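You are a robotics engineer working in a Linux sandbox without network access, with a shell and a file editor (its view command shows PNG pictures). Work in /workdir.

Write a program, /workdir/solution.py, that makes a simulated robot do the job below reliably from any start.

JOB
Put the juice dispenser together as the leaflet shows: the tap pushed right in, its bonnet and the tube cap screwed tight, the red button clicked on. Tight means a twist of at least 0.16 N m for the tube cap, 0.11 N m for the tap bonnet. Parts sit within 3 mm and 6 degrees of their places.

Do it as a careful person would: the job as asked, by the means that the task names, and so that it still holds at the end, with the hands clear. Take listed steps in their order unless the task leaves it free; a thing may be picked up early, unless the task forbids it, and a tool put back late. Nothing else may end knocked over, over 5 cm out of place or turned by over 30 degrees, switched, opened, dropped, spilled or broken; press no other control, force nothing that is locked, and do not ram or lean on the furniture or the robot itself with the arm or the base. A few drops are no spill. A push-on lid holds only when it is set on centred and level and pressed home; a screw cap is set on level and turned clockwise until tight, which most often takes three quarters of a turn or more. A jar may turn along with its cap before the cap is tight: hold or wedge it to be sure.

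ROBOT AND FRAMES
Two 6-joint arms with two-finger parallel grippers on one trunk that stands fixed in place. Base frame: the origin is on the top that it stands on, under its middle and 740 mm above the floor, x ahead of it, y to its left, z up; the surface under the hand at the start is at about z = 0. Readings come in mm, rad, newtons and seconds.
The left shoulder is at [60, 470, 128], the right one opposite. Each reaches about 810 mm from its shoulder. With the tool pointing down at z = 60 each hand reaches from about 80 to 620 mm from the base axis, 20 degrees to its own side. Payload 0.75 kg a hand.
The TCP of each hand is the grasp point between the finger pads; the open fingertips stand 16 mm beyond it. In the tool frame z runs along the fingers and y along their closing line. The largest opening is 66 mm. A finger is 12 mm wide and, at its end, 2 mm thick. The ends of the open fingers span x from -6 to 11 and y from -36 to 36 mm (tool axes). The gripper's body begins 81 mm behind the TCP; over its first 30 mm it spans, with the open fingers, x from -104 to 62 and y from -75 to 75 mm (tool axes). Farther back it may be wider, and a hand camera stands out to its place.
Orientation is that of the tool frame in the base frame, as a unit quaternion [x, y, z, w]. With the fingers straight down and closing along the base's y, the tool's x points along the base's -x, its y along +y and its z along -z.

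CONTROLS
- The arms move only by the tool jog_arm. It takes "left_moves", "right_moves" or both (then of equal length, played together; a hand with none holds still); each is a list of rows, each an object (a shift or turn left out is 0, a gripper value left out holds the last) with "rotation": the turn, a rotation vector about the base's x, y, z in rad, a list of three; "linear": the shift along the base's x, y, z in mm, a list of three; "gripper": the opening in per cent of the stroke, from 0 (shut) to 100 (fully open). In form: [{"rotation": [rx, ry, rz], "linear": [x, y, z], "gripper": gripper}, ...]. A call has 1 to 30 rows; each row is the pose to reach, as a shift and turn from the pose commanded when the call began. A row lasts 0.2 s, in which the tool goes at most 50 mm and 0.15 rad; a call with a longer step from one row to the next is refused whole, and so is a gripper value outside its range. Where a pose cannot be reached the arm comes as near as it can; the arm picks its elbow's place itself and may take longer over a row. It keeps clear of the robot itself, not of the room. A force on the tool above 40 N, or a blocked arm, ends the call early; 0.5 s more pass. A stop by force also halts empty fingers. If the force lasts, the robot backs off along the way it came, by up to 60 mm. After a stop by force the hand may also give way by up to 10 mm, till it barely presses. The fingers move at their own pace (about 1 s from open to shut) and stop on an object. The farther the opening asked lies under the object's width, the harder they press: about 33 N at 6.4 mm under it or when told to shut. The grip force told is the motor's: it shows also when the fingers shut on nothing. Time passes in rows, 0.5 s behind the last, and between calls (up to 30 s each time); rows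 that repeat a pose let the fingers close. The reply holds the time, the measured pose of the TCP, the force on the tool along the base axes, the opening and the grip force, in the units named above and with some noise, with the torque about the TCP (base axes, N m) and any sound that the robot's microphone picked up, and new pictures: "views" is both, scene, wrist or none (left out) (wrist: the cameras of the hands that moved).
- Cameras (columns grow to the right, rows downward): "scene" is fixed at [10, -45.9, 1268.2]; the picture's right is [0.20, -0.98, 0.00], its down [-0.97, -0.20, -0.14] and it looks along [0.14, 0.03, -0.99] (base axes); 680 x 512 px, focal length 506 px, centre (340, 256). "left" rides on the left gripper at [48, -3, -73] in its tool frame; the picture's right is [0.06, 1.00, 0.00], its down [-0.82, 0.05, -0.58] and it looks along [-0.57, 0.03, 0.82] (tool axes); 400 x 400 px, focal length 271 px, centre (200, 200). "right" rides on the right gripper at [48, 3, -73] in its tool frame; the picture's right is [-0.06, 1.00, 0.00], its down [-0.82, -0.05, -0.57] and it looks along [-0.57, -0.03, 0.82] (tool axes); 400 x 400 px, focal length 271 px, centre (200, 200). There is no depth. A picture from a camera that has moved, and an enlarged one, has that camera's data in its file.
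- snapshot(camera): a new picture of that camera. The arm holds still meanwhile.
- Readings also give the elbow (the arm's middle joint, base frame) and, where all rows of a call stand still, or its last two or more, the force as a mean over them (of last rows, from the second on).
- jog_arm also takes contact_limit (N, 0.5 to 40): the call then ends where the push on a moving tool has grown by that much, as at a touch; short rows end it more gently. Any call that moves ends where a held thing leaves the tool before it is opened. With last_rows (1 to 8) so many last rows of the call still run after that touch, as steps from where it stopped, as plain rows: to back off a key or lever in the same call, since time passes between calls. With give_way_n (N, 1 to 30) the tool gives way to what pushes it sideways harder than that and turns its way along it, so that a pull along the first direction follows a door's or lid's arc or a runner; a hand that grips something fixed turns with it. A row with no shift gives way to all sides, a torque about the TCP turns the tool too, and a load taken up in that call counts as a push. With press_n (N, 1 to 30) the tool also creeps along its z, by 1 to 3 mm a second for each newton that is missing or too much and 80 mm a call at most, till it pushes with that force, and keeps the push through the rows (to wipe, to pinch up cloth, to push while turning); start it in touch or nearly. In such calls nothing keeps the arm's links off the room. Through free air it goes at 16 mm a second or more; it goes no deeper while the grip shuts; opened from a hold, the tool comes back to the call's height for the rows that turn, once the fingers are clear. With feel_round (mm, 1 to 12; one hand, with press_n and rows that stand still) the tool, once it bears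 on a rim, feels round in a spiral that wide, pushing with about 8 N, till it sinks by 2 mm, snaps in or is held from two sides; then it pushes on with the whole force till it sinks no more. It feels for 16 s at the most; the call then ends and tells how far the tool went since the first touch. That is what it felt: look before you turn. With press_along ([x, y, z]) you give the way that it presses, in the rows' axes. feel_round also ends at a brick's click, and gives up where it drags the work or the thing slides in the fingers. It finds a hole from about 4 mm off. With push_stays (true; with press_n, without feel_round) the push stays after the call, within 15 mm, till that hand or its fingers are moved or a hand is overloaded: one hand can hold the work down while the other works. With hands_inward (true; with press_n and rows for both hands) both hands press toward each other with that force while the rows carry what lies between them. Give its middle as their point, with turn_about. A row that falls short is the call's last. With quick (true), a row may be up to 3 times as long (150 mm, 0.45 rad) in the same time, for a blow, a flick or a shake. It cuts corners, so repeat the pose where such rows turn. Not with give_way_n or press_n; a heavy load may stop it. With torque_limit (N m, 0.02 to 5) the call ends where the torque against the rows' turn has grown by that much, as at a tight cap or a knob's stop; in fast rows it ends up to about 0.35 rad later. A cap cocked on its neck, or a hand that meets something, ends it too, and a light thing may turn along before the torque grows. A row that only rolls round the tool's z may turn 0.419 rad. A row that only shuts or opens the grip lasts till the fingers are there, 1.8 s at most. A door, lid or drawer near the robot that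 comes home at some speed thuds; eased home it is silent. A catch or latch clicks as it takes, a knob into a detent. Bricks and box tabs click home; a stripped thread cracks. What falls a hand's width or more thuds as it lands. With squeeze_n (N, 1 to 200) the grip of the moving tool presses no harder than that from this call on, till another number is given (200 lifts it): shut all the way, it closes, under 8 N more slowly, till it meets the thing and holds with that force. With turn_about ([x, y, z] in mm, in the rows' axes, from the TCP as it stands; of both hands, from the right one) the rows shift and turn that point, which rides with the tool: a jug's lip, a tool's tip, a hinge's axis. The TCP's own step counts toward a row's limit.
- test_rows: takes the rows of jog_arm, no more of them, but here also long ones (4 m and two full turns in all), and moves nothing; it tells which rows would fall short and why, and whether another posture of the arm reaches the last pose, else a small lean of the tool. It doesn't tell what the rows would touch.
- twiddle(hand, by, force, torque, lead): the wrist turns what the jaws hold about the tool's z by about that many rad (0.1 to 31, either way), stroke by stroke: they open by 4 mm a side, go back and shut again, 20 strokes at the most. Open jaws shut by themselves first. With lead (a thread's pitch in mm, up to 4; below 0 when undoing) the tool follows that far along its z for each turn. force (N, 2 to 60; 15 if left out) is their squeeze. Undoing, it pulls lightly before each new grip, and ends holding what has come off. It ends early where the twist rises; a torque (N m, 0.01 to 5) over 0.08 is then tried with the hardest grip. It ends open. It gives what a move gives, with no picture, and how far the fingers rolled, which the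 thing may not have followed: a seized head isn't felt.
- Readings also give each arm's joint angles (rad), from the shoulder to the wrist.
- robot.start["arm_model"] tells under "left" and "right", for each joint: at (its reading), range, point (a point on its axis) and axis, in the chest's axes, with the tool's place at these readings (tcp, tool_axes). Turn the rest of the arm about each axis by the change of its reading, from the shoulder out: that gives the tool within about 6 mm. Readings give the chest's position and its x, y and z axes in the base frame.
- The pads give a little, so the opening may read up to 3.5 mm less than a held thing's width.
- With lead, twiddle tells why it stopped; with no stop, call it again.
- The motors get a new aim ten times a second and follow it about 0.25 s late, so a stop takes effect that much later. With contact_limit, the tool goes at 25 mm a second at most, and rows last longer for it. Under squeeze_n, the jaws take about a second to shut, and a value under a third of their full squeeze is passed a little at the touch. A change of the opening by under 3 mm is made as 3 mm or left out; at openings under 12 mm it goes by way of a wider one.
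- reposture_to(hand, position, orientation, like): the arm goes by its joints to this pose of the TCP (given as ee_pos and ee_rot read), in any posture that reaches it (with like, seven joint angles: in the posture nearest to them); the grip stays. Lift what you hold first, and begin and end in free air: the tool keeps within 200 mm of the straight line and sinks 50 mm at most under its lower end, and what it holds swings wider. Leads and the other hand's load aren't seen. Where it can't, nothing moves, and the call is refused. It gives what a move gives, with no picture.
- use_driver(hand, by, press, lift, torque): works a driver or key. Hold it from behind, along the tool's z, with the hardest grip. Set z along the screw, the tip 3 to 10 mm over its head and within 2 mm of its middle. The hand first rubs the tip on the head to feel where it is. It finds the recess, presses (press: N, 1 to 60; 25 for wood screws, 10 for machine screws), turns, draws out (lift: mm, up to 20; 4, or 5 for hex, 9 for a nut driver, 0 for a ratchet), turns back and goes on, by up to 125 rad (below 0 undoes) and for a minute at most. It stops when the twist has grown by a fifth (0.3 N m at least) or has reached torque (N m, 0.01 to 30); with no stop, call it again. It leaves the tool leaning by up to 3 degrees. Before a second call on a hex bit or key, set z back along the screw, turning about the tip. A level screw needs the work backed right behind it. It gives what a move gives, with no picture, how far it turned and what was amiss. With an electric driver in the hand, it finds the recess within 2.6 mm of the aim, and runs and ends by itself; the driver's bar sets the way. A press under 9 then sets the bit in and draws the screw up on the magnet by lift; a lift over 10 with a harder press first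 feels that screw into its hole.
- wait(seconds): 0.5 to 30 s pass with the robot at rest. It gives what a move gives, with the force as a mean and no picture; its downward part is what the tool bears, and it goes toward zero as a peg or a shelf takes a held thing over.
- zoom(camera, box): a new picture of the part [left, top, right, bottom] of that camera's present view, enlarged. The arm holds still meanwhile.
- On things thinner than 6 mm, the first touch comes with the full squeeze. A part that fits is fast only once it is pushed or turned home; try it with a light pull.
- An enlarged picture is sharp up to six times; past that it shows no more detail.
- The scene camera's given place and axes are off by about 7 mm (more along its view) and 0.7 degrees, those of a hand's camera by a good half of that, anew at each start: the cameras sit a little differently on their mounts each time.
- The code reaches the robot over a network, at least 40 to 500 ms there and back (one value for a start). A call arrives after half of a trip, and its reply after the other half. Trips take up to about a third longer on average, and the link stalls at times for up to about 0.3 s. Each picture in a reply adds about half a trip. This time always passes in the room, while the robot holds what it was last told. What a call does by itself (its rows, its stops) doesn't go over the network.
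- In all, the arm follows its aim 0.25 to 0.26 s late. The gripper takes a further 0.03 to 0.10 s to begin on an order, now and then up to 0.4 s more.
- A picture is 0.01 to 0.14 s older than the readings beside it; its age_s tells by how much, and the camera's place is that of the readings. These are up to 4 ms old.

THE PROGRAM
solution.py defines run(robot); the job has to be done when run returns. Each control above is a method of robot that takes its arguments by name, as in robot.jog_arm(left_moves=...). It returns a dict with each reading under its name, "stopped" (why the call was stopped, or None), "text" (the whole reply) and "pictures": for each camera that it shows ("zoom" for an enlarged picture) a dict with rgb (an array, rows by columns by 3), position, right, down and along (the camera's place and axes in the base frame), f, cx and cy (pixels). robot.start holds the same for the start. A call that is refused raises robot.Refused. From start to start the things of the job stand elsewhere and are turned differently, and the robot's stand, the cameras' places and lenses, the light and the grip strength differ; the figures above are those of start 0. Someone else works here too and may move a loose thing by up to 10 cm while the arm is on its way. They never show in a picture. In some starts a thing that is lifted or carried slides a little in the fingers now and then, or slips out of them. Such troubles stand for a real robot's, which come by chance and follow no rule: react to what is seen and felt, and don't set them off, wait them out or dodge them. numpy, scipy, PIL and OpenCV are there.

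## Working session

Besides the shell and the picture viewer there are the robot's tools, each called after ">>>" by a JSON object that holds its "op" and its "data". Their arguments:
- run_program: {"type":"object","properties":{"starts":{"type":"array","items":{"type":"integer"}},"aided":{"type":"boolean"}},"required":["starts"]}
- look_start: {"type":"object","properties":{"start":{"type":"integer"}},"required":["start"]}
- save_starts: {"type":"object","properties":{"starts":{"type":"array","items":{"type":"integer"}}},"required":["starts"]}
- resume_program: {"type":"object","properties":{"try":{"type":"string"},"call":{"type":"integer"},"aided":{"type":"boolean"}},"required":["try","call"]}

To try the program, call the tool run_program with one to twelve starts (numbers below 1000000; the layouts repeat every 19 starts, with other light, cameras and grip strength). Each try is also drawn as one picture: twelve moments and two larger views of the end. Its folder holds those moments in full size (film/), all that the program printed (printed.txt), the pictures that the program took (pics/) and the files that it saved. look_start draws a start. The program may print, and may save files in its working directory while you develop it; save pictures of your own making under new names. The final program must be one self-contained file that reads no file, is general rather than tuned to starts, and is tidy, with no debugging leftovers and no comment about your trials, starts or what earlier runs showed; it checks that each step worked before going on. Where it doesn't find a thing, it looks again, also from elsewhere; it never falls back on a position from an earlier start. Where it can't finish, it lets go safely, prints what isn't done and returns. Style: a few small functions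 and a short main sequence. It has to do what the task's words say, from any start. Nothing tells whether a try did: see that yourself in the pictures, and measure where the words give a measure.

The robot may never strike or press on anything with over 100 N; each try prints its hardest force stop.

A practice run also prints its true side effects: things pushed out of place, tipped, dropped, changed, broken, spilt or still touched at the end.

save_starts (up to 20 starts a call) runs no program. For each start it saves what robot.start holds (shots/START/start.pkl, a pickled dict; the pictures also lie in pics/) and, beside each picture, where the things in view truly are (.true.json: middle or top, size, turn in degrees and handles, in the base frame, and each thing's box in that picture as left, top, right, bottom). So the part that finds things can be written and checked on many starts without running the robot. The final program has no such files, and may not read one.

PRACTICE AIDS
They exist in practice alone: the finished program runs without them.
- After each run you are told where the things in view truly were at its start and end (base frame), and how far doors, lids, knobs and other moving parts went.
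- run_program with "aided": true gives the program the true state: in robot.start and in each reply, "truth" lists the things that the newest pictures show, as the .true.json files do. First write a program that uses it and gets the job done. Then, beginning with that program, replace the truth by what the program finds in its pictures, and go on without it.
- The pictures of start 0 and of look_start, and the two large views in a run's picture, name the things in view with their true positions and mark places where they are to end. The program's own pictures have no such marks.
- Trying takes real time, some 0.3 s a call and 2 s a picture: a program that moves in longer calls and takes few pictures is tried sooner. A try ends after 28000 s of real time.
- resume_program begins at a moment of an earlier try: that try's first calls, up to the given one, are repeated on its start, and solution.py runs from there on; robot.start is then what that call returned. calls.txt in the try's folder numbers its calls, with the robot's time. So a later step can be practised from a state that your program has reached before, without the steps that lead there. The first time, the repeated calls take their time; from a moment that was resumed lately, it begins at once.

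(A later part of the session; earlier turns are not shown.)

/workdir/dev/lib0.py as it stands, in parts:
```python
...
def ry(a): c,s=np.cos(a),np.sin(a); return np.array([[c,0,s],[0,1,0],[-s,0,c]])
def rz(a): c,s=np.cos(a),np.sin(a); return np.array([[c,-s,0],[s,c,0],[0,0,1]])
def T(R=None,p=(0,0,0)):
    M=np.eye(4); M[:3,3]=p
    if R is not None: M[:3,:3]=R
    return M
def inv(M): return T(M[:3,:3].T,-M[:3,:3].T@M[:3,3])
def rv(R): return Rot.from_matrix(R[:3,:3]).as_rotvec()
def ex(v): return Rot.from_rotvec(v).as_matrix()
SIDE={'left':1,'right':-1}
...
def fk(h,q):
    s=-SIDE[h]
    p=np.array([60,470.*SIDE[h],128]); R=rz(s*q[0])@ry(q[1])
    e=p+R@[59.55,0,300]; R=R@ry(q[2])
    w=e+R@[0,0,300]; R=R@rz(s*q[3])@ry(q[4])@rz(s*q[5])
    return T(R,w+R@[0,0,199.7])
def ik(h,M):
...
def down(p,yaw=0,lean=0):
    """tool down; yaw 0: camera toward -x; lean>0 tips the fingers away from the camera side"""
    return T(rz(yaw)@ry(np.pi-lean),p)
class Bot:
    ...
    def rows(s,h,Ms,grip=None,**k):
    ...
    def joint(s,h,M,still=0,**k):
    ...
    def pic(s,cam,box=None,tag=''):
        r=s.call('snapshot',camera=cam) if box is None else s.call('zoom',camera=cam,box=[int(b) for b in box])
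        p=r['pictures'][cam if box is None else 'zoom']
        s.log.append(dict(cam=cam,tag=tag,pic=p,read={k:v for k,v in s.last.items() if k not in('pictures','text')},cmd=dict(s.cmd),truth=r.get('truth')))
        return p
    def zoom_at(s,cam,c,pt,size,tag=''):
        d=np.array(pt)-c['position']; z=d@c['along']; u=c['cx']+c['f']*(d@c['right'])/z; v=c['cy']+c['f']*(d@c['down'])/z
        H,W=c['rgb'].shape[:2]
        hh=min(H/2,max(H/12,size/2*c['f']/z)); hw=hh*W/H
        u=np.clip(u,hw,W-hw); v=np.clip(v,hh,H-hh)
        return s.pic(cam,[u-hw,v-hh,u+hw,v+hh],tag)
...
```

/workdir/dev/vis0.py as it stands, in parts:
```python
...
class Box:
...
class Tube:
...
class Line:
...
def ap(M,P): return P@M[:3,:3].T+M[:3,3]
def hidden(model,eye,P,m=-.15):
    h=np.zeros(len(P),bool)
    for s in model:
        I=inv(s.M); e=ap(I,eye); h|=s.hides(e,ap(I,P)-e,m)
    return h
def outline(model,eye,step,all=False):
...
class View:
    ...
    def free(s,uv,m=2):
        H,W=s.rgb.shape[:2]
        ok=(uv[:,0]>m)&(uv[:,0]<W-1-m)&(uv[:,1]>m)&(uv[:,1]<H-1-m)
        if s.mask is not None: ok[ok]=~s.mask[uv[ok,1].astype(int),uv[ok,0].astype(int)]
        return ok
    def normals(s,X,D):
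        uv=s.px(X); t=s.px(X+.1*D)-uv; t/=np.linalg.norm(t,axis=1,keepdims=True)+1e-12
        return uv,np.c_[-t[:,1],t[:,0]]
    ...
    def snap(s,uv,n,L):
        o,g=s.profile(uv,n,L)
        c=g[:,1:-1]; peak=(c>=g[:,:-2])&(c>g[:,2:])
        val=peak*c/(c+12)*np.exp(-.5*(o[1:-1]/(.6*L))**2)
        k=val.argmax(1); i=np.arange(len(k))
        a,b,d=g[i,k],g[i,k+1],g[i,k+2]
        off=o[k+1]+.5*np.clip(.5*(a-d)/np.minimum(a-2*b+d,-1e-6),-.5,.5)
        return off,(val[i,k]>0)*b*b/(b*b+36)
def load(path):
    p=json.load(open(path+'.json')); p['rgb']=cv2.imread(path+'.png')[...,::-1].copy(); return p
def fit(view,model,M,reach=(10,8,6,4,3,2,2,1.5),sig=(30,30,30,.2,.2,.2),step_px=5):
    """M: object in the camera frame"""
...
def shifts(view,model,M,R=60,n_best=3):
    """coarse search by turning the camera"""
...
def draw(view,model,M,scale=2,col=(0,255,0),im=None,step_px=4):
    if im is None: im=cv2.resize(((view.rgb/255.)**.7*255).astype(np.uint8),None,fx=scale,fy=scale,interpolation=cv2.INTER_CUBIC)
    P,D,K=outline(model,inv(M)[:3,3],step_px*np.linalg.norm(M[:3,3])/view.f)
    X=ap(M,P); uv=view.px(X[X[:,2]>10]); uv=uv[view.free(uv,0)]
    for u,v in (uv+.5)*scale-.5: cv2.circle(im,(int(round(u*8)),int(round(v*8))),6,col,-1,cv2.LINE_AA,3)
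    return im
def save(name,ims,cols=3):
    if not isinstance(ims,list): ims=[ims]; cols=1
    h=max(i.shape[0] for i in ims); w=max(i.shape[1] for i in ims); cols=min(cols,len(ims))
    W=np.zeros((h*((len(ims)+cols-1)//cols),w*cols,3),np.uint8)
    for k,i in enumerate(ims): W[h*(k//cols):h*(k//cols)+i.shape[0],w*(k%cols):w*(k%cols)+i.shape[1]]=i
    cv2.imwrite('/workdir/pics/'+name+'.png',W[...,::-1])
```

View /workdir/pics/a.png

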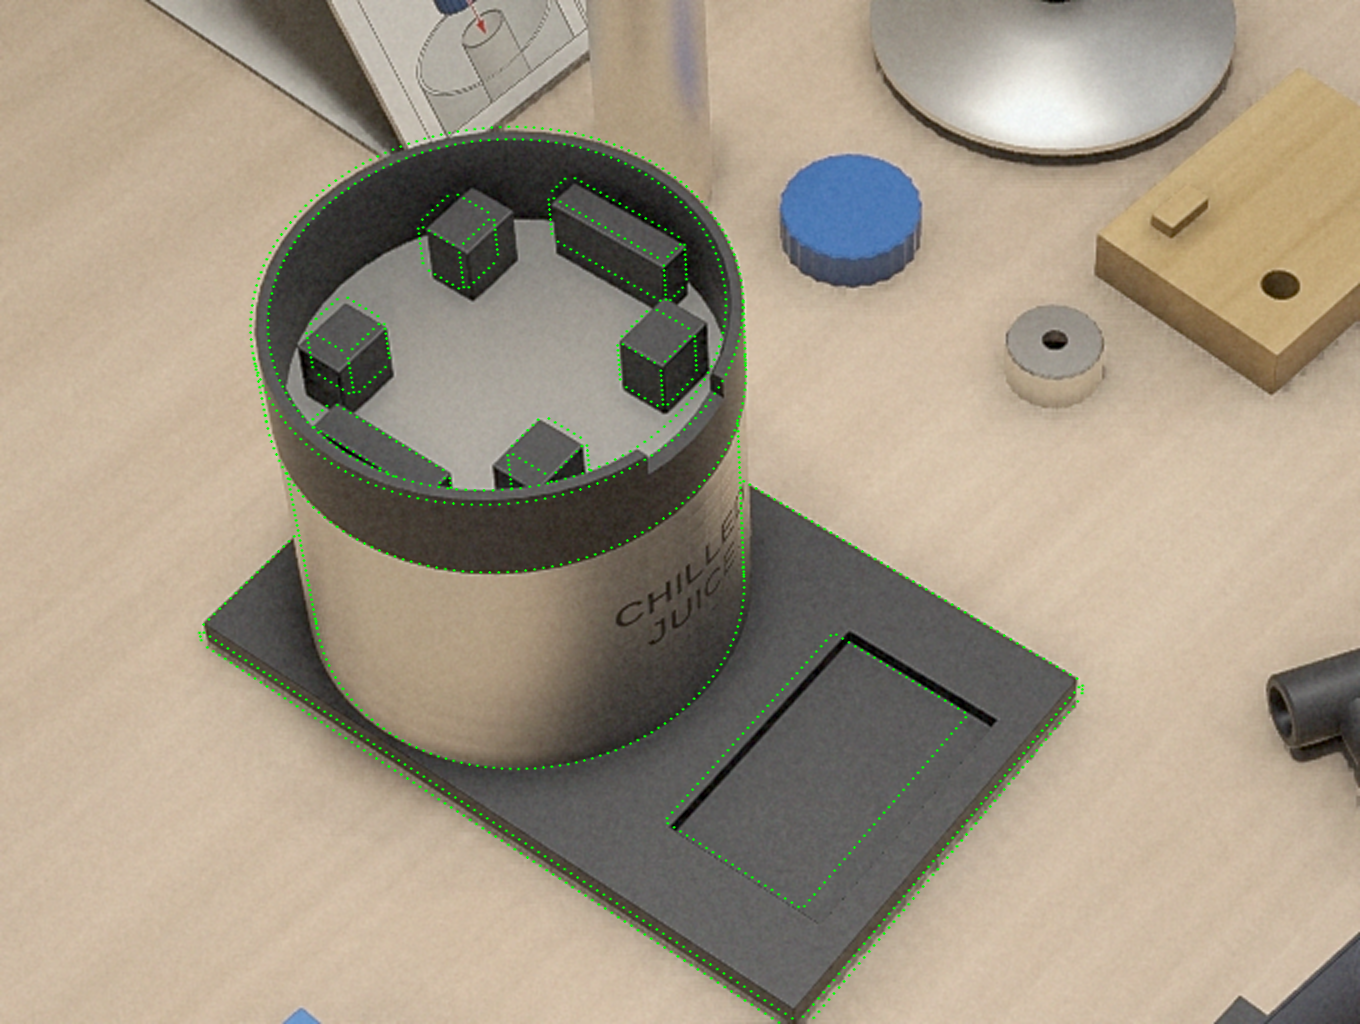

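```bash
cd /workdir/dev; cat > meas.py <<'EOF'
from vis0 import *
import inspect,pickle
np.set_printoptions(precision=2,suppress=True,linewidth=200)
def measure(fn,views,Ms,par=None,fixed=(),reach=(6,5,4,3,3,2,2,1.5,1.5),sigs=None,psig=3):
    par={**{k:v.default for k,v in inspect.signature(fn).parameters.items()},**(par or {})}
    keys=[k for k in par if k not in fixed]; Ms=list(Ms); M0=list(Ms); p0=dict(par)
    for L in reach:
        m=fn(**par); mp=[fn(**{**par,k:par[k]+1e-4}) for k in keys]
        A=np.eye(len(keys))/psig**2; bb=-np.array([par[k]-p0[k] for k in keys])/psig**2; back=[]; scs=[]
        for i,(view,M) in enumerate(zip(views,Ms)):
            eye=inv(M)[:3,3]; step=4.0137*np.linalg.norm(M[:3,3])/view.f
            P,D,K=outline(m,eye,step,True); X=ap(M,P); X[:,2]=np.maximum(X[:,2],1)
            uv,n=view.normals(X,D@M[:3,:3].T); ok=view.free(uv)&~hidden(m,eye,P)&(X[:,2]>10)
            dP=[]
            for q in mp:
                o=outline(q,eye,step,True)[0]
                dP.append((o-P)[ok]/1e-4 if o.shape==P.shape else 0*P[ok])
            P,X,uv,n=P[ok],X[ok],uv[ok],n[ok]
            off,w=view.snap(uv,n,L); w=w/(1+(off/(.5*L))**2)**2; scs.append((w*np.exp(-.5*(off/.7)**2)).mean())
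            g=np.c_[n,-(n*X[:,:2]).sum(1)/X[:,2]]*view.f/X[:,2:]@M[:3,:3]
            J=np.c_[g,np.cross(P,g)]; Q=np.stack([(g*d).sum(1) for d in dP],1)
            Pi=np.diag(1/np.array(sigs[i] if sigs else (30,30,30,.2,.2,.2))**2); E=inv(M0[i])@M; e=np.r_[E[:3,3],rv(E)]
            Hi=np.linalg.inv((J*w[:,None]).T@J+Pi); B=(J*w[:,None]).T@Q; c=J.T@(w*off)-Pi@e
            A+=(Q*w[:,None]).T@Q-B.T@Hi@B; bb+=Q.T@(w*off)-B.T@Hi@c; back.append((Hi,B,c))
        x=np.linalg.solve(A,bb)
        for k,d in zip(keys,x): par[k]+=d
        for i,(Hi,B,c) in enumerate(back):
            y=Hi@(c-B@x); Ms[i]=Ms[i]@T(ex(y[3:]),y[:3])
    print({k:round(float(v),2) for k,v in par.items()}); print('sd',dict(zip(keys,np.sqrt(np.diag(np.linalg.inv(A))).round(2).tolist()))); print('score',np.array(scs))
    return par,Ms
def locate(v,m,M,R=70,**k):
    return max((fit(v,m,c,**k) for _,c in shifts(v,m,M,R)),key=lambda r:r[1])
EOF
cat > t2.py <<'EOF'
from meas import *
def stand(L=236,Wd=148,plate=8,cy=44,rc=68,zf=115,ro=70.5,ri=66,zr=115,zt=147,bx=26,by=38,bw=18,bd=18,zb=137,lx=54,lw=10,ld=44,py=-76,pw=86,pd=57,pz=5,nz=139,nw=16):
    m=[Box([0,0,plate/2],[Wd,L,plate]),Tube([0,cy,0],rc,plate,zf),Tube([0,cy,0],ro,zr,zt,ri)]
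    m+=[Box([a*bx,cy+b*by,(zf+zb)/2],[bw,bd,zb-zf]) for a in(-1,1) for b in(-1,1)]
    m+=[Box([a*lx,cy,(zf+zb)/2],[lw,ld,zb-zf]) for a in(-1,1)]
    m+=[Line([[a*pw/2,py+b*pd/2,plate] for a,b in[(-1,-1),(1,-1),(1,1),(-1,1)]],True)]
    m+=[Line([[-ri*np.sin(a),cy+ri*np.cos(a),zf+.05] for a in np.linspace(0,2*np.pi,61)])]
    return m
if __name__=='__main__':
    log=pickle.load(open('../runs/004_start14/log.pkl','rb'))
    masks={h:cv2.dilate((np.percentile([l['pic']['rgb'].max(2) for l in log if l['cam']==h],80,axis=0)<70).astype(np.uint8),np.ones((5,5)))>0 for h in('left','right')}
    W=T(rz(np.radians(-85)),[269,-43,0]); m=stand(); views=[];Ms=[]
    for l in log:
        v=View(l['pic'],masks[l['cam']]); M,sc,H=locate(v,m,inv(v.pose)@W); views.append(v); Ms.append(M)
        E=inv(v.pose)@W@inv(M); print(l['cam'],round(sc,2),E[:3,3],np.degrees(rv(E)))
    par,Ms=measure(stand,views,Ms,fixed=('L','zt'))
    pickle.dump((par,Ms),open('t2.pkl','wb'))
    save('a',[draw(v,stand(**par),M) for v,M in list(zip(views,Ms))[::8]])
EOF
time python3 t2.py
```

```text
right 0.48 [-1.63  1.21 -5.37] [-1.43  1.33  2.2 ]
right 0.58 [ 0.04  3.16 -7.3 ] [-0.52 -3.97 -0.04]
right 0.46 [-5.8  -1.54 -7.05] [1.07 2.62 1.58]
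right 0.52 [-1.11  6.46 -5.92] [ 1.51 -2.5  -2.94]
right 0.47 [-0.73  4.9  -6.47] [ 4.06 -3.17  0.19]
right 0.41 [ 7.32  4.71 -8.13] [ 3.97 -1.34  1.39]
right 0.54 [-7.56  5.25 -4.51] [ 3.17 -1.97 -1.18]
right 0.46 [-1.67  4.93 -5.27] [ 4.54 -1.94  0.41]
right 0.44 [-11.98   0.35  -5.54] [4.02 2.53 0.64]
right 0.61 [-4.11  8.55 -6.67] [ 3.42 -1.84 -2.15]
right 0.41 [-3.33  3.85 -4.98] [-0.2  -3.24 -1.61]
right 0.32 [-6.28  2.25  1.19] [ 3.54 -1.52 -1.33]
right 0.57 [ -2.93   5.29 -10.19] [ 1.52 -3.61 -0.8 ]
right 0.43 [-4.96  2.06 -5.93] [-0.81  2.63  0.56]
right 0.48 [-3.   -2.86 -4.38] [0.08 2.33 2.58]
right 0.48 [-4.34  4.96 -8.53] [ 3.71 -2.88  0.46]
right 0.47 [-5.23  4.6  -5.89] [ 3.39 -2.42  1.39]
right 0.65 [-6.57  9.13 -8.92] [ 4.13  0.09 -1.24]
right 0.47 [-12.2    0.16  -7.33] [3.59 3.16 1.14]
right 0.43 [ 4.25  6.3  -8.44] [2.67 0.39 1.62]
right 0.47 [ 1.54  4.09 -9.05] [-0.84 -3.67 -3.17]
right 0.23 [ 1.68 10.48  2.17] [ 7.03 -3.26 -0.82]
left 0.25 [-2.51  7.17  0.93] [-0.92 -0.71  2.02]
left 0.47 [4.47 5.5  2.79] [ 5.29 -0.73  2.63]
left 0.42 [-0.63 -6.51  7.99] [-6.08 -1.46  0.9 ]
left 0.54 [-0.13  6.54  7.88] [4.32 2.86 1.76]
left 0.5 [0.95 2.39 8.15] [4.93 1.83 1.74]
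left 0.49 [1.63 3.36 4.21] [ 5.53 -0.23  0.71]
left 0.53 [-2.73 -4.68  5.1 ] [-1.72 -5.15  0.1 ]
left 0.44 [ 0.44 -2.13  5.71] [-3.11 -4.9  -0.54]
left 0.39 [-2.95 -7.19 10.15] [-4.86  1.74  4.38]
left 0.5 [-2.61  1.73  6.41] [ 4.88  1.83 -0.46]
left 0.48 [ 2.04 -2.07  5.6 ] [-0.33 -6.05 -1.47]
left 0.43 [-1.82 -3.83  6.8 ] [-4.9  -2.9  -1.07]
left 0.27 [-2.25  9.41 -1.73] [-3.65 -0.34  2.65]
left 0.54 [-0.44 -2.11  3.32] [ 0.66 -5.32 -0.2 ]
left 0.57 [-2.74  3.84  7.94] [3.45 3.76 1.42]
left 0.37 [ 1.3  -5.6   3.19] [-5.99 -2.94  0.45]
left 0.51 [ 3.83  9.41 10.19] [0.19 2.52 3.96]
left 0.3 [-3.82 -9.12  4.28] [-7.2   2.81  1.42]
left 0.44 [2.04 1.16 7.78] [-4.27 -1.67 -1.57]
left 0.53 [-3.17 -2.78 10.73] [-4.57 -2.06  2.4 ]
left 0.34 [  1.32 -10.22   4.68] [-6.69 -0.6  -1.11]
left 0.48 [-10.18  -6.24   6.56] [-4.44 -1.63  0.89]
{'L': 236.0, 'Wd': 148.07, 'plate': 10.33, 'cy': 44.32, 'rc': 70.97, 'zf': 111.73, 'ro': 70.96, 'ri': 66.96, 'zr': 111.5, 'zt': 147.0, 'bx': 28.88, 'by': 37.39, 'bw': 21.09, 'bd': 16.24, 'zb': 134.56, 'lx': 54.1, 'lw': 10.79, 'ld': 43.08, 'py': -76.69, 'pw': 88.9, 'pd': 56.66, 'pz': 5.0, 'nz': 139.0, 'nw': 16.0}
sd {'Wd': 0.11, 'plate': 0.15, 'cy': 0.11, 'rc': 0.05, 'zf': 0.07, 'ro': 0.06, 'ri': 0.06, 'zr': 0.08, 'bx': 0.03, 'by': 0.04, 'bw': 0.04, 'bd': 0.04, 'zb': 0.05, 'lx': 0.05, 'lw': 0.05, 'ld': 0.08, 'py': 0.06, 'pw': 0.12, 'pd': 0.09, 'pz': 3.0, 'nz': 3.0, 'nw': 3.0}
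score [0.57 0.67 0.56 0.5  0.59 0.31 0.65 0.59 0.56 0.62 0.52 0.16 0.6  0.5  0.6  0.59 0.57 0.67 0.58 0.6  0.62 0.13 0.19 0.5  0.37 0.63 0.56 0.47 0.61 0.49 0.44 0.61 0.46 0.5  0.14 0.5  0.6  0.24 0.63
 0.21 0.6  0.65 0.3  0.35]
real	0m30.872s
user	0m30.016s
sys	0m0.678s
```

View /workdir/pics/a.png

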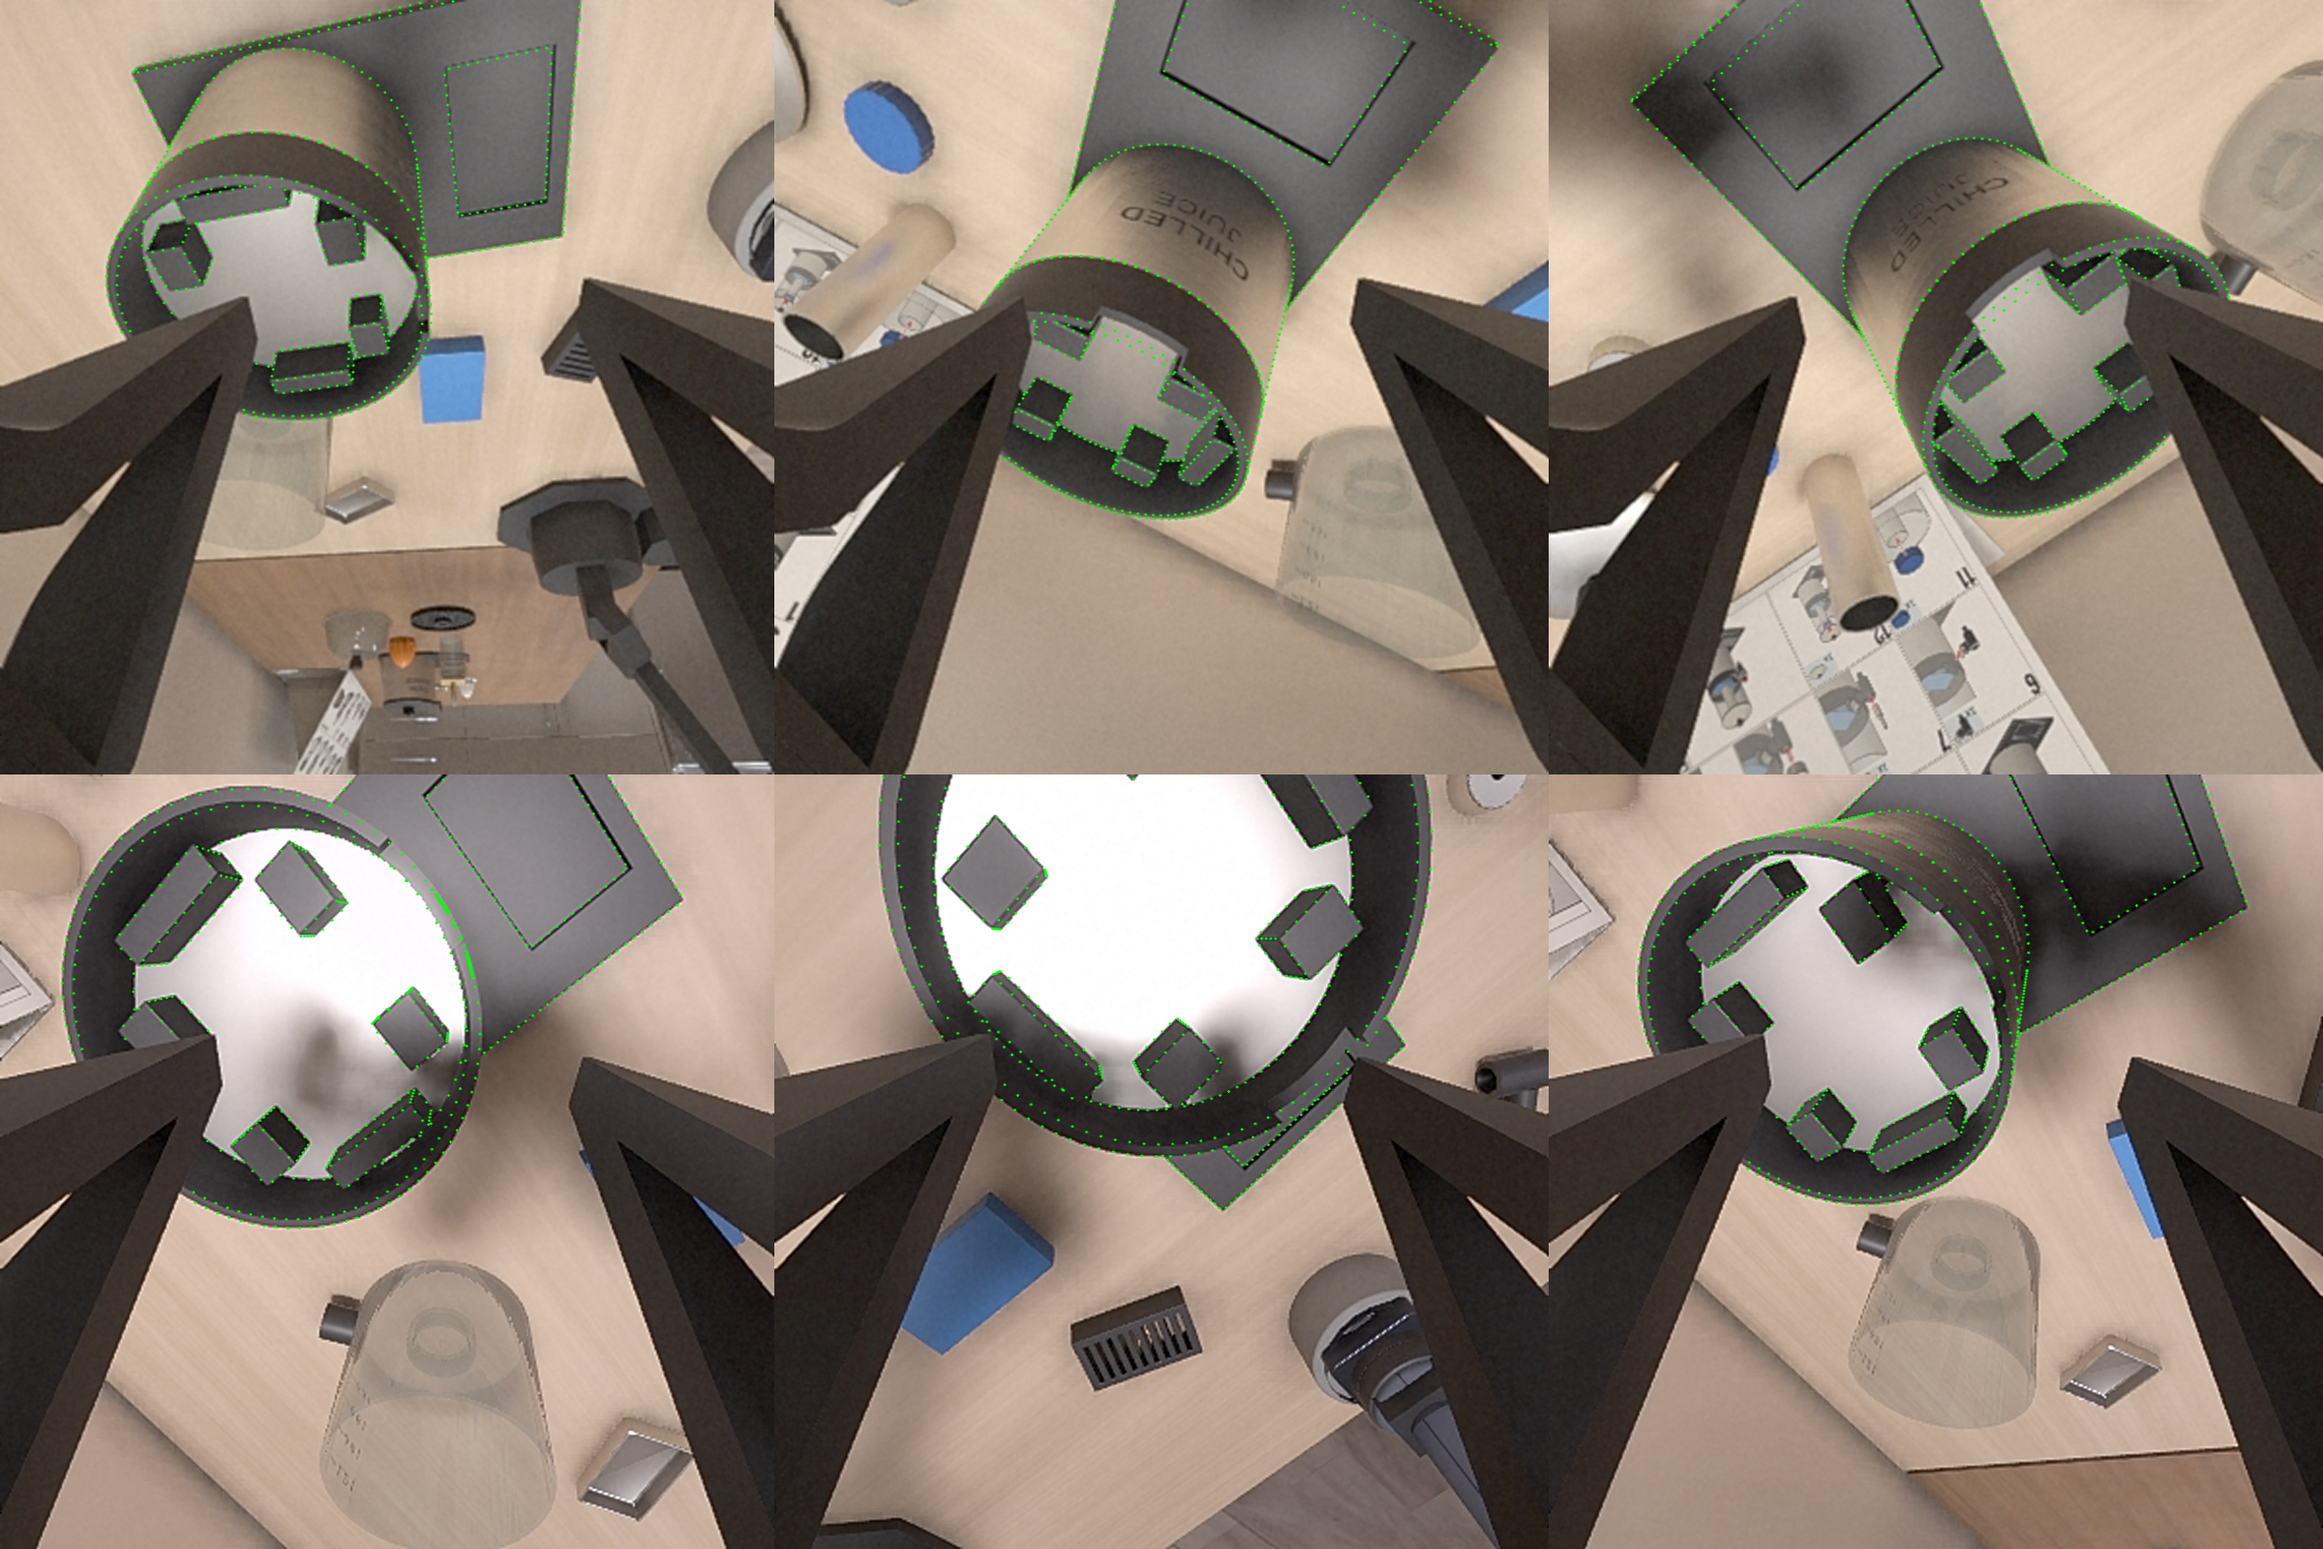

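```bash
cd /workdir/dev; cat > t3.py <<'EOF'
from meas import *
def stand(L=236,Wd=148,plate=10,cy=44,zf=112,ro=71,ri=67,zt=147,bx=29,by=37.5,bw=21,bd=16,bx2=29,by2=37.5,bw2=21,bd2=16,zb=135,lx=54,lw=10.8,ld=43,py=-76.5,pw=91,pd=57,pz=7,nz=138,nw=17):
    m=[Box([0,0,plate/2],[Wd,L,plate]),Tube([0,cy,0],ro,plate,zf),Tube([0,cy,0],ro,zf,zt,ri)]
    m+=[Box([a*bx,cy+by,(zf+zb)/2],[bw,bd,zb-zf]) for a in(-1,1)]
    m+=[Box([a*bx2,cy-by2,(zf+zb)/2],[bw2,bd2,zb-zf]) for a in(-1,1)]
    m+=[Box([a*lx,cy,(zf+zb)/2],[lw,ld,zb-zf]) for a in(-1,1)]
    m+=[Line([[a*pw/2,py+b*pd/2,plate] for a,b in[(-1,-1),(1,-1),(1,1),(-1,1)]],True)]
    m+=[Line([[-ri*np.sin(a),cy+ri*np.cos(a),zf+.05] for a in np.linspace(0,2*np.pi,61)])]
    return m
if __name__=='__main__':
    log=pickle.load(open('../runs/004_start14/log.pkl','rb'))
    masks={h:cv2.dilate((np.percentile([l['pic']['rgb'].max(2) for l in log if l['cam']==h],80,axis=0)<70).astype(np.uint8),np.ones((5,5)))>0 for h in('left','right')}
    W=T(rz(np.radians(-85)),[269,-43,0]); m=stand(); views=[];Ms=[];ls=[]
    for l in log:
        v=View(l['pic'],masks[l['cam']]); M,sc,H=locate(v,m,inv(v.pose)@W)
        if sc>.45: views.append(v); Ms.append(M); ls.append(l)
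    par,Ms=measure(stand,views,Ms,fixed=('L','zt'))
    out=[]
    for v,M,l in zip(views,Ms,ls):
        M,sc,H=fit(v,stand(**par),M,reach=(2,1.5)); out.append((l['cam'],l['read'],v.pose,M,H,l['cmd']))
    pickle.dump(out,open('t3.pkl','wb')); print(len(out))
EOF
python3 t3.py
cat > t4.py <<'EOF'
from meas import *
from lib0 import *
from scipy.optimize import least_squares
out=pickle.load(open('t3.pkl','rb'))
def frames(h,q):
    s=-SIDE[h]; p=np.array([60,470.*SIDE[h],128]); R=np.eye(3); ax=[];pt=[]
    for k,(rot,sg,a,nxt) in enumerate([(rz,s,2,0),(ry,1,1,[59.55,0,300]),(ry,1,1,[0,0,200]),(rz,s,2,[0,0,100]),(ry,1,1,[0,0,105]),(rz,s,2,[0,0,94.7])]):
        ax.append(sg*R[:,a]); pt.append(p); R=R@rot(sg*q[k]); p=p+R@(np.zeros(3)+nxt)
    return np.array(ax),np.array(pt),T(R,p)
def grav(h,q):
    ax,pt,M=frames(h,q)
    masses=[(1,.8,(pt[1]+pt[2])/2),(2,.5,(pt[2]+pt[3])/2),(3,.4,pt[4]),(4,.3,(pt[4]+pt[5])/2),(5,.6,M[:3,3]+M[:3,:3]@[-15,0,-95])]
    return np.array([sum(m*9.81e-3*ax[j]@np.cross(c-pt[j],[0,0,-1]) for k,m,c in masses if k>=j) for j in range(6)])
for h in SIDE:
    D=[o for o in out if o[0]==h]
    print(h,len(D))
    def res(x,mode):
        r=[]
        W=T(rz(np.radians(-85)),[269,-43,0])@T(rz(x[0]*.01),[x[1],x[2],0])
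        for _,rd,cam,M,H,cmd in D:
            q=np.delete(rd[h+'_joint angles'],2); tool=T(Rot.from_quat(rd[h+'_ee_rot']).as_matrix(),rd[h+'_ee_pos']); mount=inv(tool)@cam
            dq=x[3:9]*.01
            if mode>0: dq=dq+x[15:21]*.01*grav(h,q)
            if mode>1: dq=dq+x[21:27]*.01*np.tanh(grav(h,q)/.05)
            C=tool@inv(fk(h,q))@fk(h,q+dq)@T(ex(x[12:15]*.01),x[9:12])@mount
            E=inv(M)@inv(C)@W; E=inv(C)@W@inv(M)
            r.append(np.r_[E[:3,3],rv(E)*200])
        return np.array(r)
    for mode in(0,1,2):
        sg=np.r_[.5,.3,.3,[5]*6,[4]*3,[5]*3,[5]*6,[2]*6]
        s=least_squares(lambda x:np.r_[res(x,mode).ravel()/.5,x/sg],np.zeros(27),loss='soft_l1')
        r=res(s.x,mode); print(mode,'rms',np.sqrt((r**2).mean(0)),'\n stand',s.x[:3],'dq deg',np.degrees(s.x[3:9]*.01),'mount',s.x[9:12],np.degrees(s.x[12:15]*.01),'\n sag',np.degrees(s.x[15:21]*.01),'lash',np.degrees(s.x[21:27]*.01))
    for o,rr in zip(D,r): q=np.delete(o[1][h+'_joint angles'],2); print(rr,q,grav(h,q))
EOF
python3 t4.py
```

```text
{'L': 236.0, 'Wd': 148.04, 'plate': 10.55, 'cy': 44.32, 'zf': 111.66, 'ro': 71.02, 'ri': 66.75, 'zt': 147.0, 'bx': 28.91, 'by': 37.48, 'bw': 21.27, 'bd': 16.2, 'bx2': 28.96, 'by2': 37.31, 'bw2': 21.21, 'bd2': 16.15, 'zb': 134.61, 'lx': 54.11, 'lw': 10.77, 'ld': 43.05, 'py': -76.7, 'pw': 93.1, 'pd': 56.63, 'pz': 7.0, 'nz': 138.0, 'nw': 17.0}
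sd {'Wd': 0.11, 'plate': 0.14, 'cy': 0.11, 'zf': 0.06, 'ro': 0.05, 'ri': 0.05, 'bx': 0.04, 'by': 0.05, 'bw': 0.06, 'bd': 0.06, 'bx2': 0.03, 'by2': 0.04, 'bw2': 0.06, 'bd2': 0.05, 'zb': 0.05, 'lx': 0.05, 'lw': 0.04, 'ld': 0.08, 'py': 0.06, 'pw': 0.11, 'pd': 0.09, 'pz': 3.0, 'nz': 3.0, 'nw': 3.0}
score [0.58 0.69 0.59 0.55 0.58 0.65 0.66 0.59 0.55 0.63 0.54 0.64 0.56 0.64 0.59 0.56 0.65 0.58 0.62 0.6  0.61 0.54 0.62 0.67 0.57 0.52 0.66 0.56 0.65 0.63 0.57 0.57 0.55 0.61 0.64 0.64 0.64 0.67 0.59]
39
left 19
0 rms [0.56 0.41 0.37 0.28 0.56 0.42] 
 stand [ 0.6  -6.02 -0.13] dq deg [ 0.66  0.73 -0.85 -4.45  2.71 -0.05] mount [-3.86 -2.05  2.57] [ 0.01 -0.01  0.04] 
 sag [0. 0. 0. 0. 0. 0.] lash [0. 0. 0. 0. 0. 0.]
1 rms [0.59 0.43 0.32 0.19 0.38 0.45] 
 stand [ 0.65 -6.01 -0.13] dq deg [ 0.66  0.98 -0.24 -4.44  2.58 -0.05] mount [-3.95 -2.1   2.84] [ 0.04 -0.03  0.04] 
 sag [-0.   -0.03 -0.15  0.47  0.92  1.57] lash [0. 0. 0. 0. 0. 0.]
2 rms [0.59 0.43 0.32 0.19 0.37 0.45] 
 stand [ 0.65 -5.98 -0.13] dq deg [ 0.66  0.86 -0.22 -4.44  2.55 -0.05] mount [-3.95 -2.1   2.81] [ 0.04 -0.03  0.04] 
 sag [ 0.   -0.03 -0.15  0.53  0.91 -0.06] lash [ 0.    0.13 -0.03 -0.01  0.03  0.14]
[ 0.27  0.02 -0.16 -0.06 -0.07  0.31] [1.2  0.29 1.34 0.04 1.17 1.59] [0.   7.63 4.57 0.06 0.26 0.03]
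[ 0.69 -0.03 -0.2  -0.03 -0.7  -0.13] [ 1.23  0.28  1.25 -0.14  1.33 -0.94] [ 0.    7.62  4.57  0.03  0.25 -0.03]
[ 0.37  0.07  0.08  0.29 -0.41 -0.11] [1.1  0.42 0.96 0.2  1.5  2.01] [ 0.    8.22  4.4  -0.07  0.16  0.01]
[ 0.27  1.38  0.51  0.26 -0.16 -0.04] [ 1.11  0.44  0.74  0.05  1.84 -0.38] [ 0.    8.08  4.16 -0.07  0.17  0.  ]
[-0.55  0.84  0.26  0.3   0.27 -0.06] [ 0.92  0.5   0.89  0.36  1.69 -0.64] [ 0.    8.58  4.35 -0.32  0.13  0.02]
[ 0.01  0.28 -0.11 -0.01  0.16 -0.28] [ 1.08  0.5   0.88  0.1   1.62 -1.07] [ 0.    8.64  4.39 -0.15  0.14 -0.01]
[-0.33 -0.31  0.2   0.02  0.15  0.79] [ 1.32  0.19  1.29 -0.21  1.22 -3.  ] [0.   7.02 4.55 0.15 0.25 0.01]
[-0.04  0.04 -0.13  0.08 -0.26  0.47] [ 1.27  0.35  1.17 -0.12  1.29  2.81] [0.   7.91 4.49 0.12 0.17 0.02]
[ 0.08 -0.2  -0.07 -0.16 -0.22  0.17] [1.23 0.26 1.26 0.02 1.31 1.23] [0.   7.48 4.57 0.07 0.26 0.03]
[-2.05 -0.28 -0.94 -0.07  0.85 -0.98] [ 0.92  0.72  0.37  0.33  2.03 -0.83] [ 0.    9.09  3.87 -0.26  0.09  0.01]
[-0.03 -0.38 -0.17 -0.3   0.09 -0.4 ] [ 1.08  0.39  1.08  0.14  1.36 -2.76] [ 0.    8.09  4.45 -0.14  0.15 -0.02]
[ 0.14 -0.4  -0.39 -0.1  -0.07  0.1 ] [1.16 0.59 0.77 0.07 1.61 2.44] [0.   8.95 4.29 0.   0.07 0.01]
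[-0.05 -0.36  0.2  -0.21  0.2  -0.05] [1.11 0.38 1.2  0.18 1.31 1.44] [ 0.    8.14  4.52 -0.05  0.2   0.02]
[-0.28 -0.19 -0.11 -0.36  0.01  0.62] [ 1.29  0.25  1.32 -0.21  1.17 -2.58] [ 0.    7.41  4.55  0.11  0.23 -0.  ]
[-0.67  0.07  0.27 -0.17  0.14 -0.82] [ 1.07  0.64  0.47  0.15  1.99 -0.21] [ 0.    8.89  3.98 -0.11  0.12  0.01]
[ 0.77  0.19  0.22 -0.01 -0.61  0.58] [ 1.45  0.33  1.08 -0.32  1.59  0.56] [ 0.    7.76  4.43  0.28  0.17 -0.02]
[-0.17 -0.01  0.38  0.28  0.7   0.1 ] [ 1.28  0.69  0.44 -0.07  1.84  2.22] [0.   9.12 3.98 0.11 0.07 0.01]
[ 0.02  0.21  0.13  0.16 -0.05  0.03] [1.16 0.1  1.46 0.12 1.08 2.2 ] [ 0.    6.56  4.64 -0.01  0.32  0.03]
[ 0.18  0.09 -0.22  0.09  0.07 -0.55] [0.97 0.19 1.37 0.37 1.16 2.8 ] [ 0.    7.04  4.56 -0.24  0.22 -0.02]
right 20
0 rms [0.42 0.5  0.37 0.42 0.32 0.32] 
 stand [-0.38 -2.67  0.17] dq deg [-1.3  -0.04  0.11  4.25 -0.24 -0.11] mount [ 3.32 -4.32 -7.42] [ 0.23  0.44 -0.12] 
 sag [0. 0. 0. 0. 0. 0.] lash [0. 0. 0. 0. 0. 0.]
1 rms [0.4  0.5  0.37 0.35 0.23 0.31] 
 stand [-0.38 -2.53  0.17] dq deg [-1.31  0.14  1.44  4.25 -0.31 -0.12] mount [ 3.29 -4.31 -7.42] [ 0.22  0.43 -0.13] 
 sag [-0.   -0.03 -0.29  0.13  0.56  2.14] lash [0. 0. 0. 0. 0. 0.]
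2 rms [0.4  0.5  0.37 0.34 0.22 0.32] 
 stand [-0.37 -2.55  0.17] dq deg [-1.31  0.13  1.26  4.25 -0.31 -0.12] mount [ 3.29 -4.3  -7.44] [ 0.22  0.43 -0.13] 
 sag [ 0.   -0.03 -0.3   0.18  0.4   0.2 ] lash [ 0.    0.02  0.19 -0.01  0.03  0.15]
[ 0.5   1.38  0.14  0.49 -0.62  0.21] [ 1.03 -0.03  1.52  0.05  1.44 -0.52] [ 0.    5.66  4.54 -0.08  0.24 -0.01]
[ 0.05 -0.68 -0.19 -0.39 -0.1   0.13] [ 1.11 -0.07  1.63 -0.03  1.12 -2.84] [ 0.    5.38  4.59 -0.    0.27 -0.01]
[ 0.15 -0.26  0.41  0.02 -0.26  0.11] [ 1.23  0.39  1.01 -0.14  1.8   0.28] [ 0.    7.94  4.29  0.13  0.04 -0.01]
[-0.29  0.36  0.04  0.1   0.    0.12] [ 1.13  0.76  0.38 -0.01  2.07  2.95] [ 0.    9.19  3.79  0.02 -0.15 -0.  ]
[-0.22 -0.08  0.09 -0.16  0.08 -0.37] [ 1.4   0.25  1.23 -0.28  1.55  1.91] [0.   7.18 4.35 0.29 0.06 0.02]
[ 0.84  0.22 -0.61 -0.19 -0.09  0.63] [0.83 0.06 1.53 0.47 1.36 1.33] [ 0.    6.13  4.49 -0.26  0.15  0.02]
[ 0.09  0.19  0.26  0.17  0.14 -0.39] [ 1.34  0.3   0.98 -0.18  1.7   2.3 ] [0.   7.35 4.19 0.19 0.07 0.02]
[-0.52 -0.59  0.39 -0.37  0.14 -0.27] [ 1.37  0.41  1.01 -0.27  1.74  1.63] [ 0.    8.    4.24  0.28 -0.01  0.  ]
[-1.04 -0.93 -0.41 -0.22  0.38 -0.31] [ 1.49  0.37  1.18 -0.45  1.71  0.91] [ 0.    7.83  4.28  0.4  -0.03 -0.03]
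[-0.08  0.1   0.05  0.39  0.26 -0.18] [1.16 0.52 0.57 0.04 1.96 2.34] [0.   8.17 3.84 0.03 0.01 0.  ]
[ 0.14 -0.11  0.35 -0.07 -0.13  0.43] [ 1.05  0.56  0.84  0.1   1.8  -2.91] [ 0.    8.66  4.12 -0.09 -0.13 -0.01]
[ 0.31 -0.01 -0.31  0.05 -0.21  0.02] [1.02 0.16 1.32 0.14 1.39 2.88] [ 0.    6.71  4.42 -0.08  0.12 -0.01]
[-0.47 -0.23  0.17 -0.39  0.15  0.1 ] [ 1.01  0.63  0.59  0.13  2.09 -0.47] [ 0.    8.86  4.   -0.12 -0.06  0.02]
[-0.01 -0.1   0.09  0.3  -0.03 -0.09] [ 1.36  0.21  1.36 -0.35  1.54 -0.24] [ 0.    7.04  4.43  0.24  0.1  -0.03]
[ 0.43 -0.19 -0.9  -0.26 -0.32 -0.52] [ 1.48  0.02  1.52 -0.35  1.36  1.94] [0.   5.91 4.47 0.34 0.15 0.03]
[-0.03  0.31 -0.33 -0.08  0.07 -0.37] [ 1.33 -0.01  1.68 -0.24  1.14  1.79] [0.   5.76 4.53 0.25 0.22 0.03]
[ 0.22 -0.09  0.12  0.19  0.28  0.29] [1.04 0.56 0.5  0.22 2.06 1.75] [ 0.    8.27  3.77 -0.06  0.01  0.  ]
[-0.31  0.03 -0.63  0.24  0.14 -0.24] [ 1.51  0.21  1.31 -0.42  1.66  0.68] [ 0.    6.95  4.35  0.37  0.04 -0.03]
[ 0.17  0.29  0.12 -0.26 -0.07  0.42] [0.98 0.2  1.29 0.23 1.58 0.7 ] [ 0.    6.96  4.42 -0.12  0.11  0.02]
[-0.23  0.88  0.3   1.03  0.    0.33] [ 0.81  0.62  0.65  0.4   1.92 -2.85] [ 0.    8.79  3.98 -0.28 -0.09 -0.03]
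```

```bash
cd /workdir; cat >> dev/lib0.py <<'EOF'
CAL14={'left':(np.radians([0.66,0.73,-0.85,-4.45,2.71,-0.05]),[-3.86,-2.05,2.57]),'right':(np.radians([-1.3,-0.04,0.11,4.25,-0.24,-0.11]),[3.32,-4.32,-7.42])}
def tocmd(h,M):
    q=ik(h,M)
    return None if q is None else fk(h,q-CAL14[h][0])
def lookpose(aim,dist,yaw,lean,ang=.36):
    R=rz(yaw)@ry(np.pi-lean); look=R@np.array([-np.sin(ang),0,np.cos(ang)])
    return T(R,np.array(aim)-look*dist-R@[48,0,-73])
EOF
cat > solution.py <<'EOF'
import sys; sys.path.insert(0,'/workdir/dev')
from lib0 import *
def run(robot):
    b=Bot(robot); tr={t['name']:t for t in robot.start['truth']}
    def view(h,name,aim,dist,yaw,lean,size,via=None):
        M=lookpose(aim,dist,yaw,lean)
        C=tocmd(h,M)
        if C is None or ik(h,C) is None: print('unreach',name,M[:3,3]); return
        up=None
        for dz in (160,130,100,60,30):
            U=C.copy(); U[2,3]=min(C[2,3]+dz,max(C[2,3],250))
            if ik(h,U) is not None: up=U; break
        if up is not None: b.joint(h,up)
        b.joint(h,C,still=3)
        c=dict(position=M[:3,3]+M[:3,:3]@[48,0,-73],right=M[:3,:3]@[SIDE[h]*.06,1,0],down=M[:3,:3]@[-.82,SIDE[h]*.05,-.575],along=M[:3,:3]@[-.574,SIDE[h]*.035,.818],f=271,cx=200,cy=200,rgb=np.zeros((400,400)))
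        b.zoom_at(h,c,aim,size,name)
        if up is not None: b.joint(h,up)
    c=lambda n:np.array(tr[n]['centre'])
    for h in SIDE:
        for g in (100,60,30,0,100):
            b.rows(h,[b.cmd[h]],grip=g); b.pic(h,tag='fingers'); 
        b.pic(h,[100,100,300,300],'fingers')
    b.joint('left',down([300,380,300]))
    tank=np.array([410,187,0])+rz(np.radians(43))@[0,11.5,0]
    view('left','tank',tank+[0,0,60],260,0,0,260)
    view('left','tank',tank+[0,0,60],260,-1.2,0.3,260)
    view('left','tank',tank+[0,0,10],260,-1,-.3,100)
    view('left','pan',c('drip pan'),150,0.3,0,130)
    view('left','pan',c('drip pan'),150,-1.2,.5,130)
    view('left','grid',c('drip grid'),150,-1.2,0,130)
    view('left','grid',c('drip grid'),150,-2.2,.4,130)
    view('left','block',c('cooling block'),170,-1.2,.3,140)
    b.joint('left',down([300,380,300]))
    view('right','tap',c('tap body'),140,1.2,-.3,100)
    view('right','tap',c('tap body'),140,2.4,.4,100)
    view('right','tap',c('tap body'),140,0.6,.45,100)
    view('right','holder',c('tap holder'),190,1,0,160)
    view('right','plunger',c('valve plunger'),150,1.2,.45,90)
    view('right','bonnet',c('tap bonnet'),140,0,-.3,60)
    view('right','bonnet',c('tap bonnet'),140,0,.4,60)
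    view('right','cap',c('tube cap'),150,0,.3,80)
    view('right','lid',c('tank lid'),190,-.3,.5,190)
    view('right','button',c('tap button'),140,0,.5,50)
    view('right','tube',c('ice tube')+[0,0,30],200,.3,.3,160)
    b.joint('right',tocmd('right',down([240,-60,260])))
    b.joint('left',tocmd('left',down([200,250,330],-np.pi/2,1.35)),still=2)
    for yaw in (0,.8,np.pi/2,-np.pi/2):
        b.joint('right',tocmd('right',down([200,-40,260],yaw)),still=2)
        b.pic('left',[110,0,290,180],'gripper')
    b.save()
EOF
```

```text
(no output)
```

>>> {"op": "run_program", "data": {"starts": [14], "aided": true}}

```text
start 14: the program ran to its end; ended at 177 s after 110 calls; force stops 0; side effects: none; picture: runs/005_start14/film.png
truly, at the start (base frame, mm): dispenser stand middle [269.0, -43.0, 74.0], turned -85.0 degrees; drip pan middle [344.0, 381.0, 8.0], turned -143.0 degrees; drip grid middle [107.0, 125.0, 11.0], turned 68.0 degrees; cooling block middle [223.0, 166.0, 11.0], turned 90.0 degrees; juice tank middle [410.0, 187.0, 60.0], turned 43.0 degrees; tap body middle [68.0, -171.0, 12.0], turned 151.0 degrees; valve plunger middle [201.0, -357.0, 35.0], turned -92.0 degrees; ice tube middle [409.0, -200.0, 60.0], turned -179.0 degrees; tank lid middle [351.0, -351.0, 24.0], turned -2.0 degrees; tap bonnet middle [249.0, -226.0, 8.0], turned -167.0 degrees; tap button middle [331.0, -503.0, 8.0], turned 84.0 degrees; tube cap middle [341.0, -228.0, 8.0], turned -107.0 degrees; tap holder middle [223.0, -323.0, 14.0], turned -92.0 degrees; leaflet middle [568.0, -354.0, 133.0], turned -89.0 degrees
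truly, at the end (base frame, mm): dispenser stand middle [269.0, -43.0, 74.0], turned -85.0 degrees; drip pan middle [344.0, 381.0, 8.0], turned -143.0 degrees; drip grid middle [107.0, 125.0, 11.0], turned 68.0 degrees; cooling block middle [223.0, 166.0, 11.0], turned 90.0 degrees; juice tank middle [410.0, 187.0, 60.0], turned 43.0 degrees; tap body middle [68.0, -171.0, 12.0], turned 151.0 degrees; valve plunger middle [201.0, -357.0, 35.0], turned -92.0 degrees; ice tube middle [409.0, -200.0, 60.0], turned -179.0 degrees; tank lid middle [351.0, -351.0, 24.0], turned -2.0 degrees; tap bonnet middle [249.0, -226.0, 8.0], turned -167.0 degrees; tap button middle [331.0, -503.0, 8.0], turned 84.0 degrees; tube cap middle [341.0, -228.0, 8.0], turned -107.0 degrees; tap holder middle [223.0, -323.0, 14.0], turned -92.0 degrees
```

```bash
cd /workdir/dev; cat ../runs/005_start14/printed.txt; cat > showlog.py <<'EOF'
import sys,pickle
from vis0 import *
def show(run,idx,name='a',cols=4,scale=1.2,gamma=.7):
    log=pickle.load(open(run+'/log.pkl','rb')); ims=[]
    for i in idx:
        l=log[i]; im=cv2.resize(((l['pic']['rgb']/255.)**gamma*255).astype(np.uint8),None,fx=scale,fy=scale,interpolation=cv2.INTER_CUBIC)
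        cv2.putText(im,f"{i} {l['cam']} {l['tag']}",(3,14),0,.5,(255,0,255)); ims.append(im)
    save(name,ims,cols)
if __name__=='__main__':
    log=pickle.load(open(sys.argv[1]+'/log.pkl','rb')); print([(i,l['tag'],l['pic']['rgb'].shape[0],round(l['pic']['f'])) for i,l in enumerate(log)])
    show(sys.argv[1],eval(sys.argv[2]),sys.argv[3],int(sys.argv[4]),float(sys.argv[5]))
EOF
python3 showlog.py ../runs/005_start14 "range(12,24)" a 4 1.2;  python3 showlog.py ../runs/005_start14 "range(24,len(log))" b 4 1.2 >/dev/null
```

```text
[(0, 'fingers', 400, 271), (1, 'fingers', 400, 271), (2, 'fingers', 400, 271), (3, 'fingers', 400, 271), (4, 'fingers', 400, 271), (5, 'fingers', 400, 542), (6, 'fingers', 400, 271), (7, 'fingers', 400, 271), (8, 'fingers', 400, 271), (9, 'fingers', 400, 271), (10, 'fingers', 400, 271), (11, 'fingers', 400, 542), (12, 'tank', 400, 387), (13, 'tank', 400, 387), (14, 'tank', 400, 1004), (15, 'pan', 400, 446), (16, 'pan', 400, 446), (17, 'grid', 400, 446), (18, 'grid', 400, 446), (19, 'block', 400, 469), (20, 'tap', 400, 542), (21, 'tap', 400, 542), (22, 'tap', 400, 542), (23, 'holder', 400, 459), (24, 'plunger', 400, 645), (25, 'bonnet', 400, 903), (26, 'bonnet', 400, 903), (27, 'cap', 400, 727), (28, 'lid', 400, 387), (29, 'button', 400, 1084), (30, 'tube', 400, 484), (31, 'gripper', 400, 602), (32, 'gripper', 400, 602), (33, 'gripper', 400, 602), (34, 'gripper', 400, 602)]
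```

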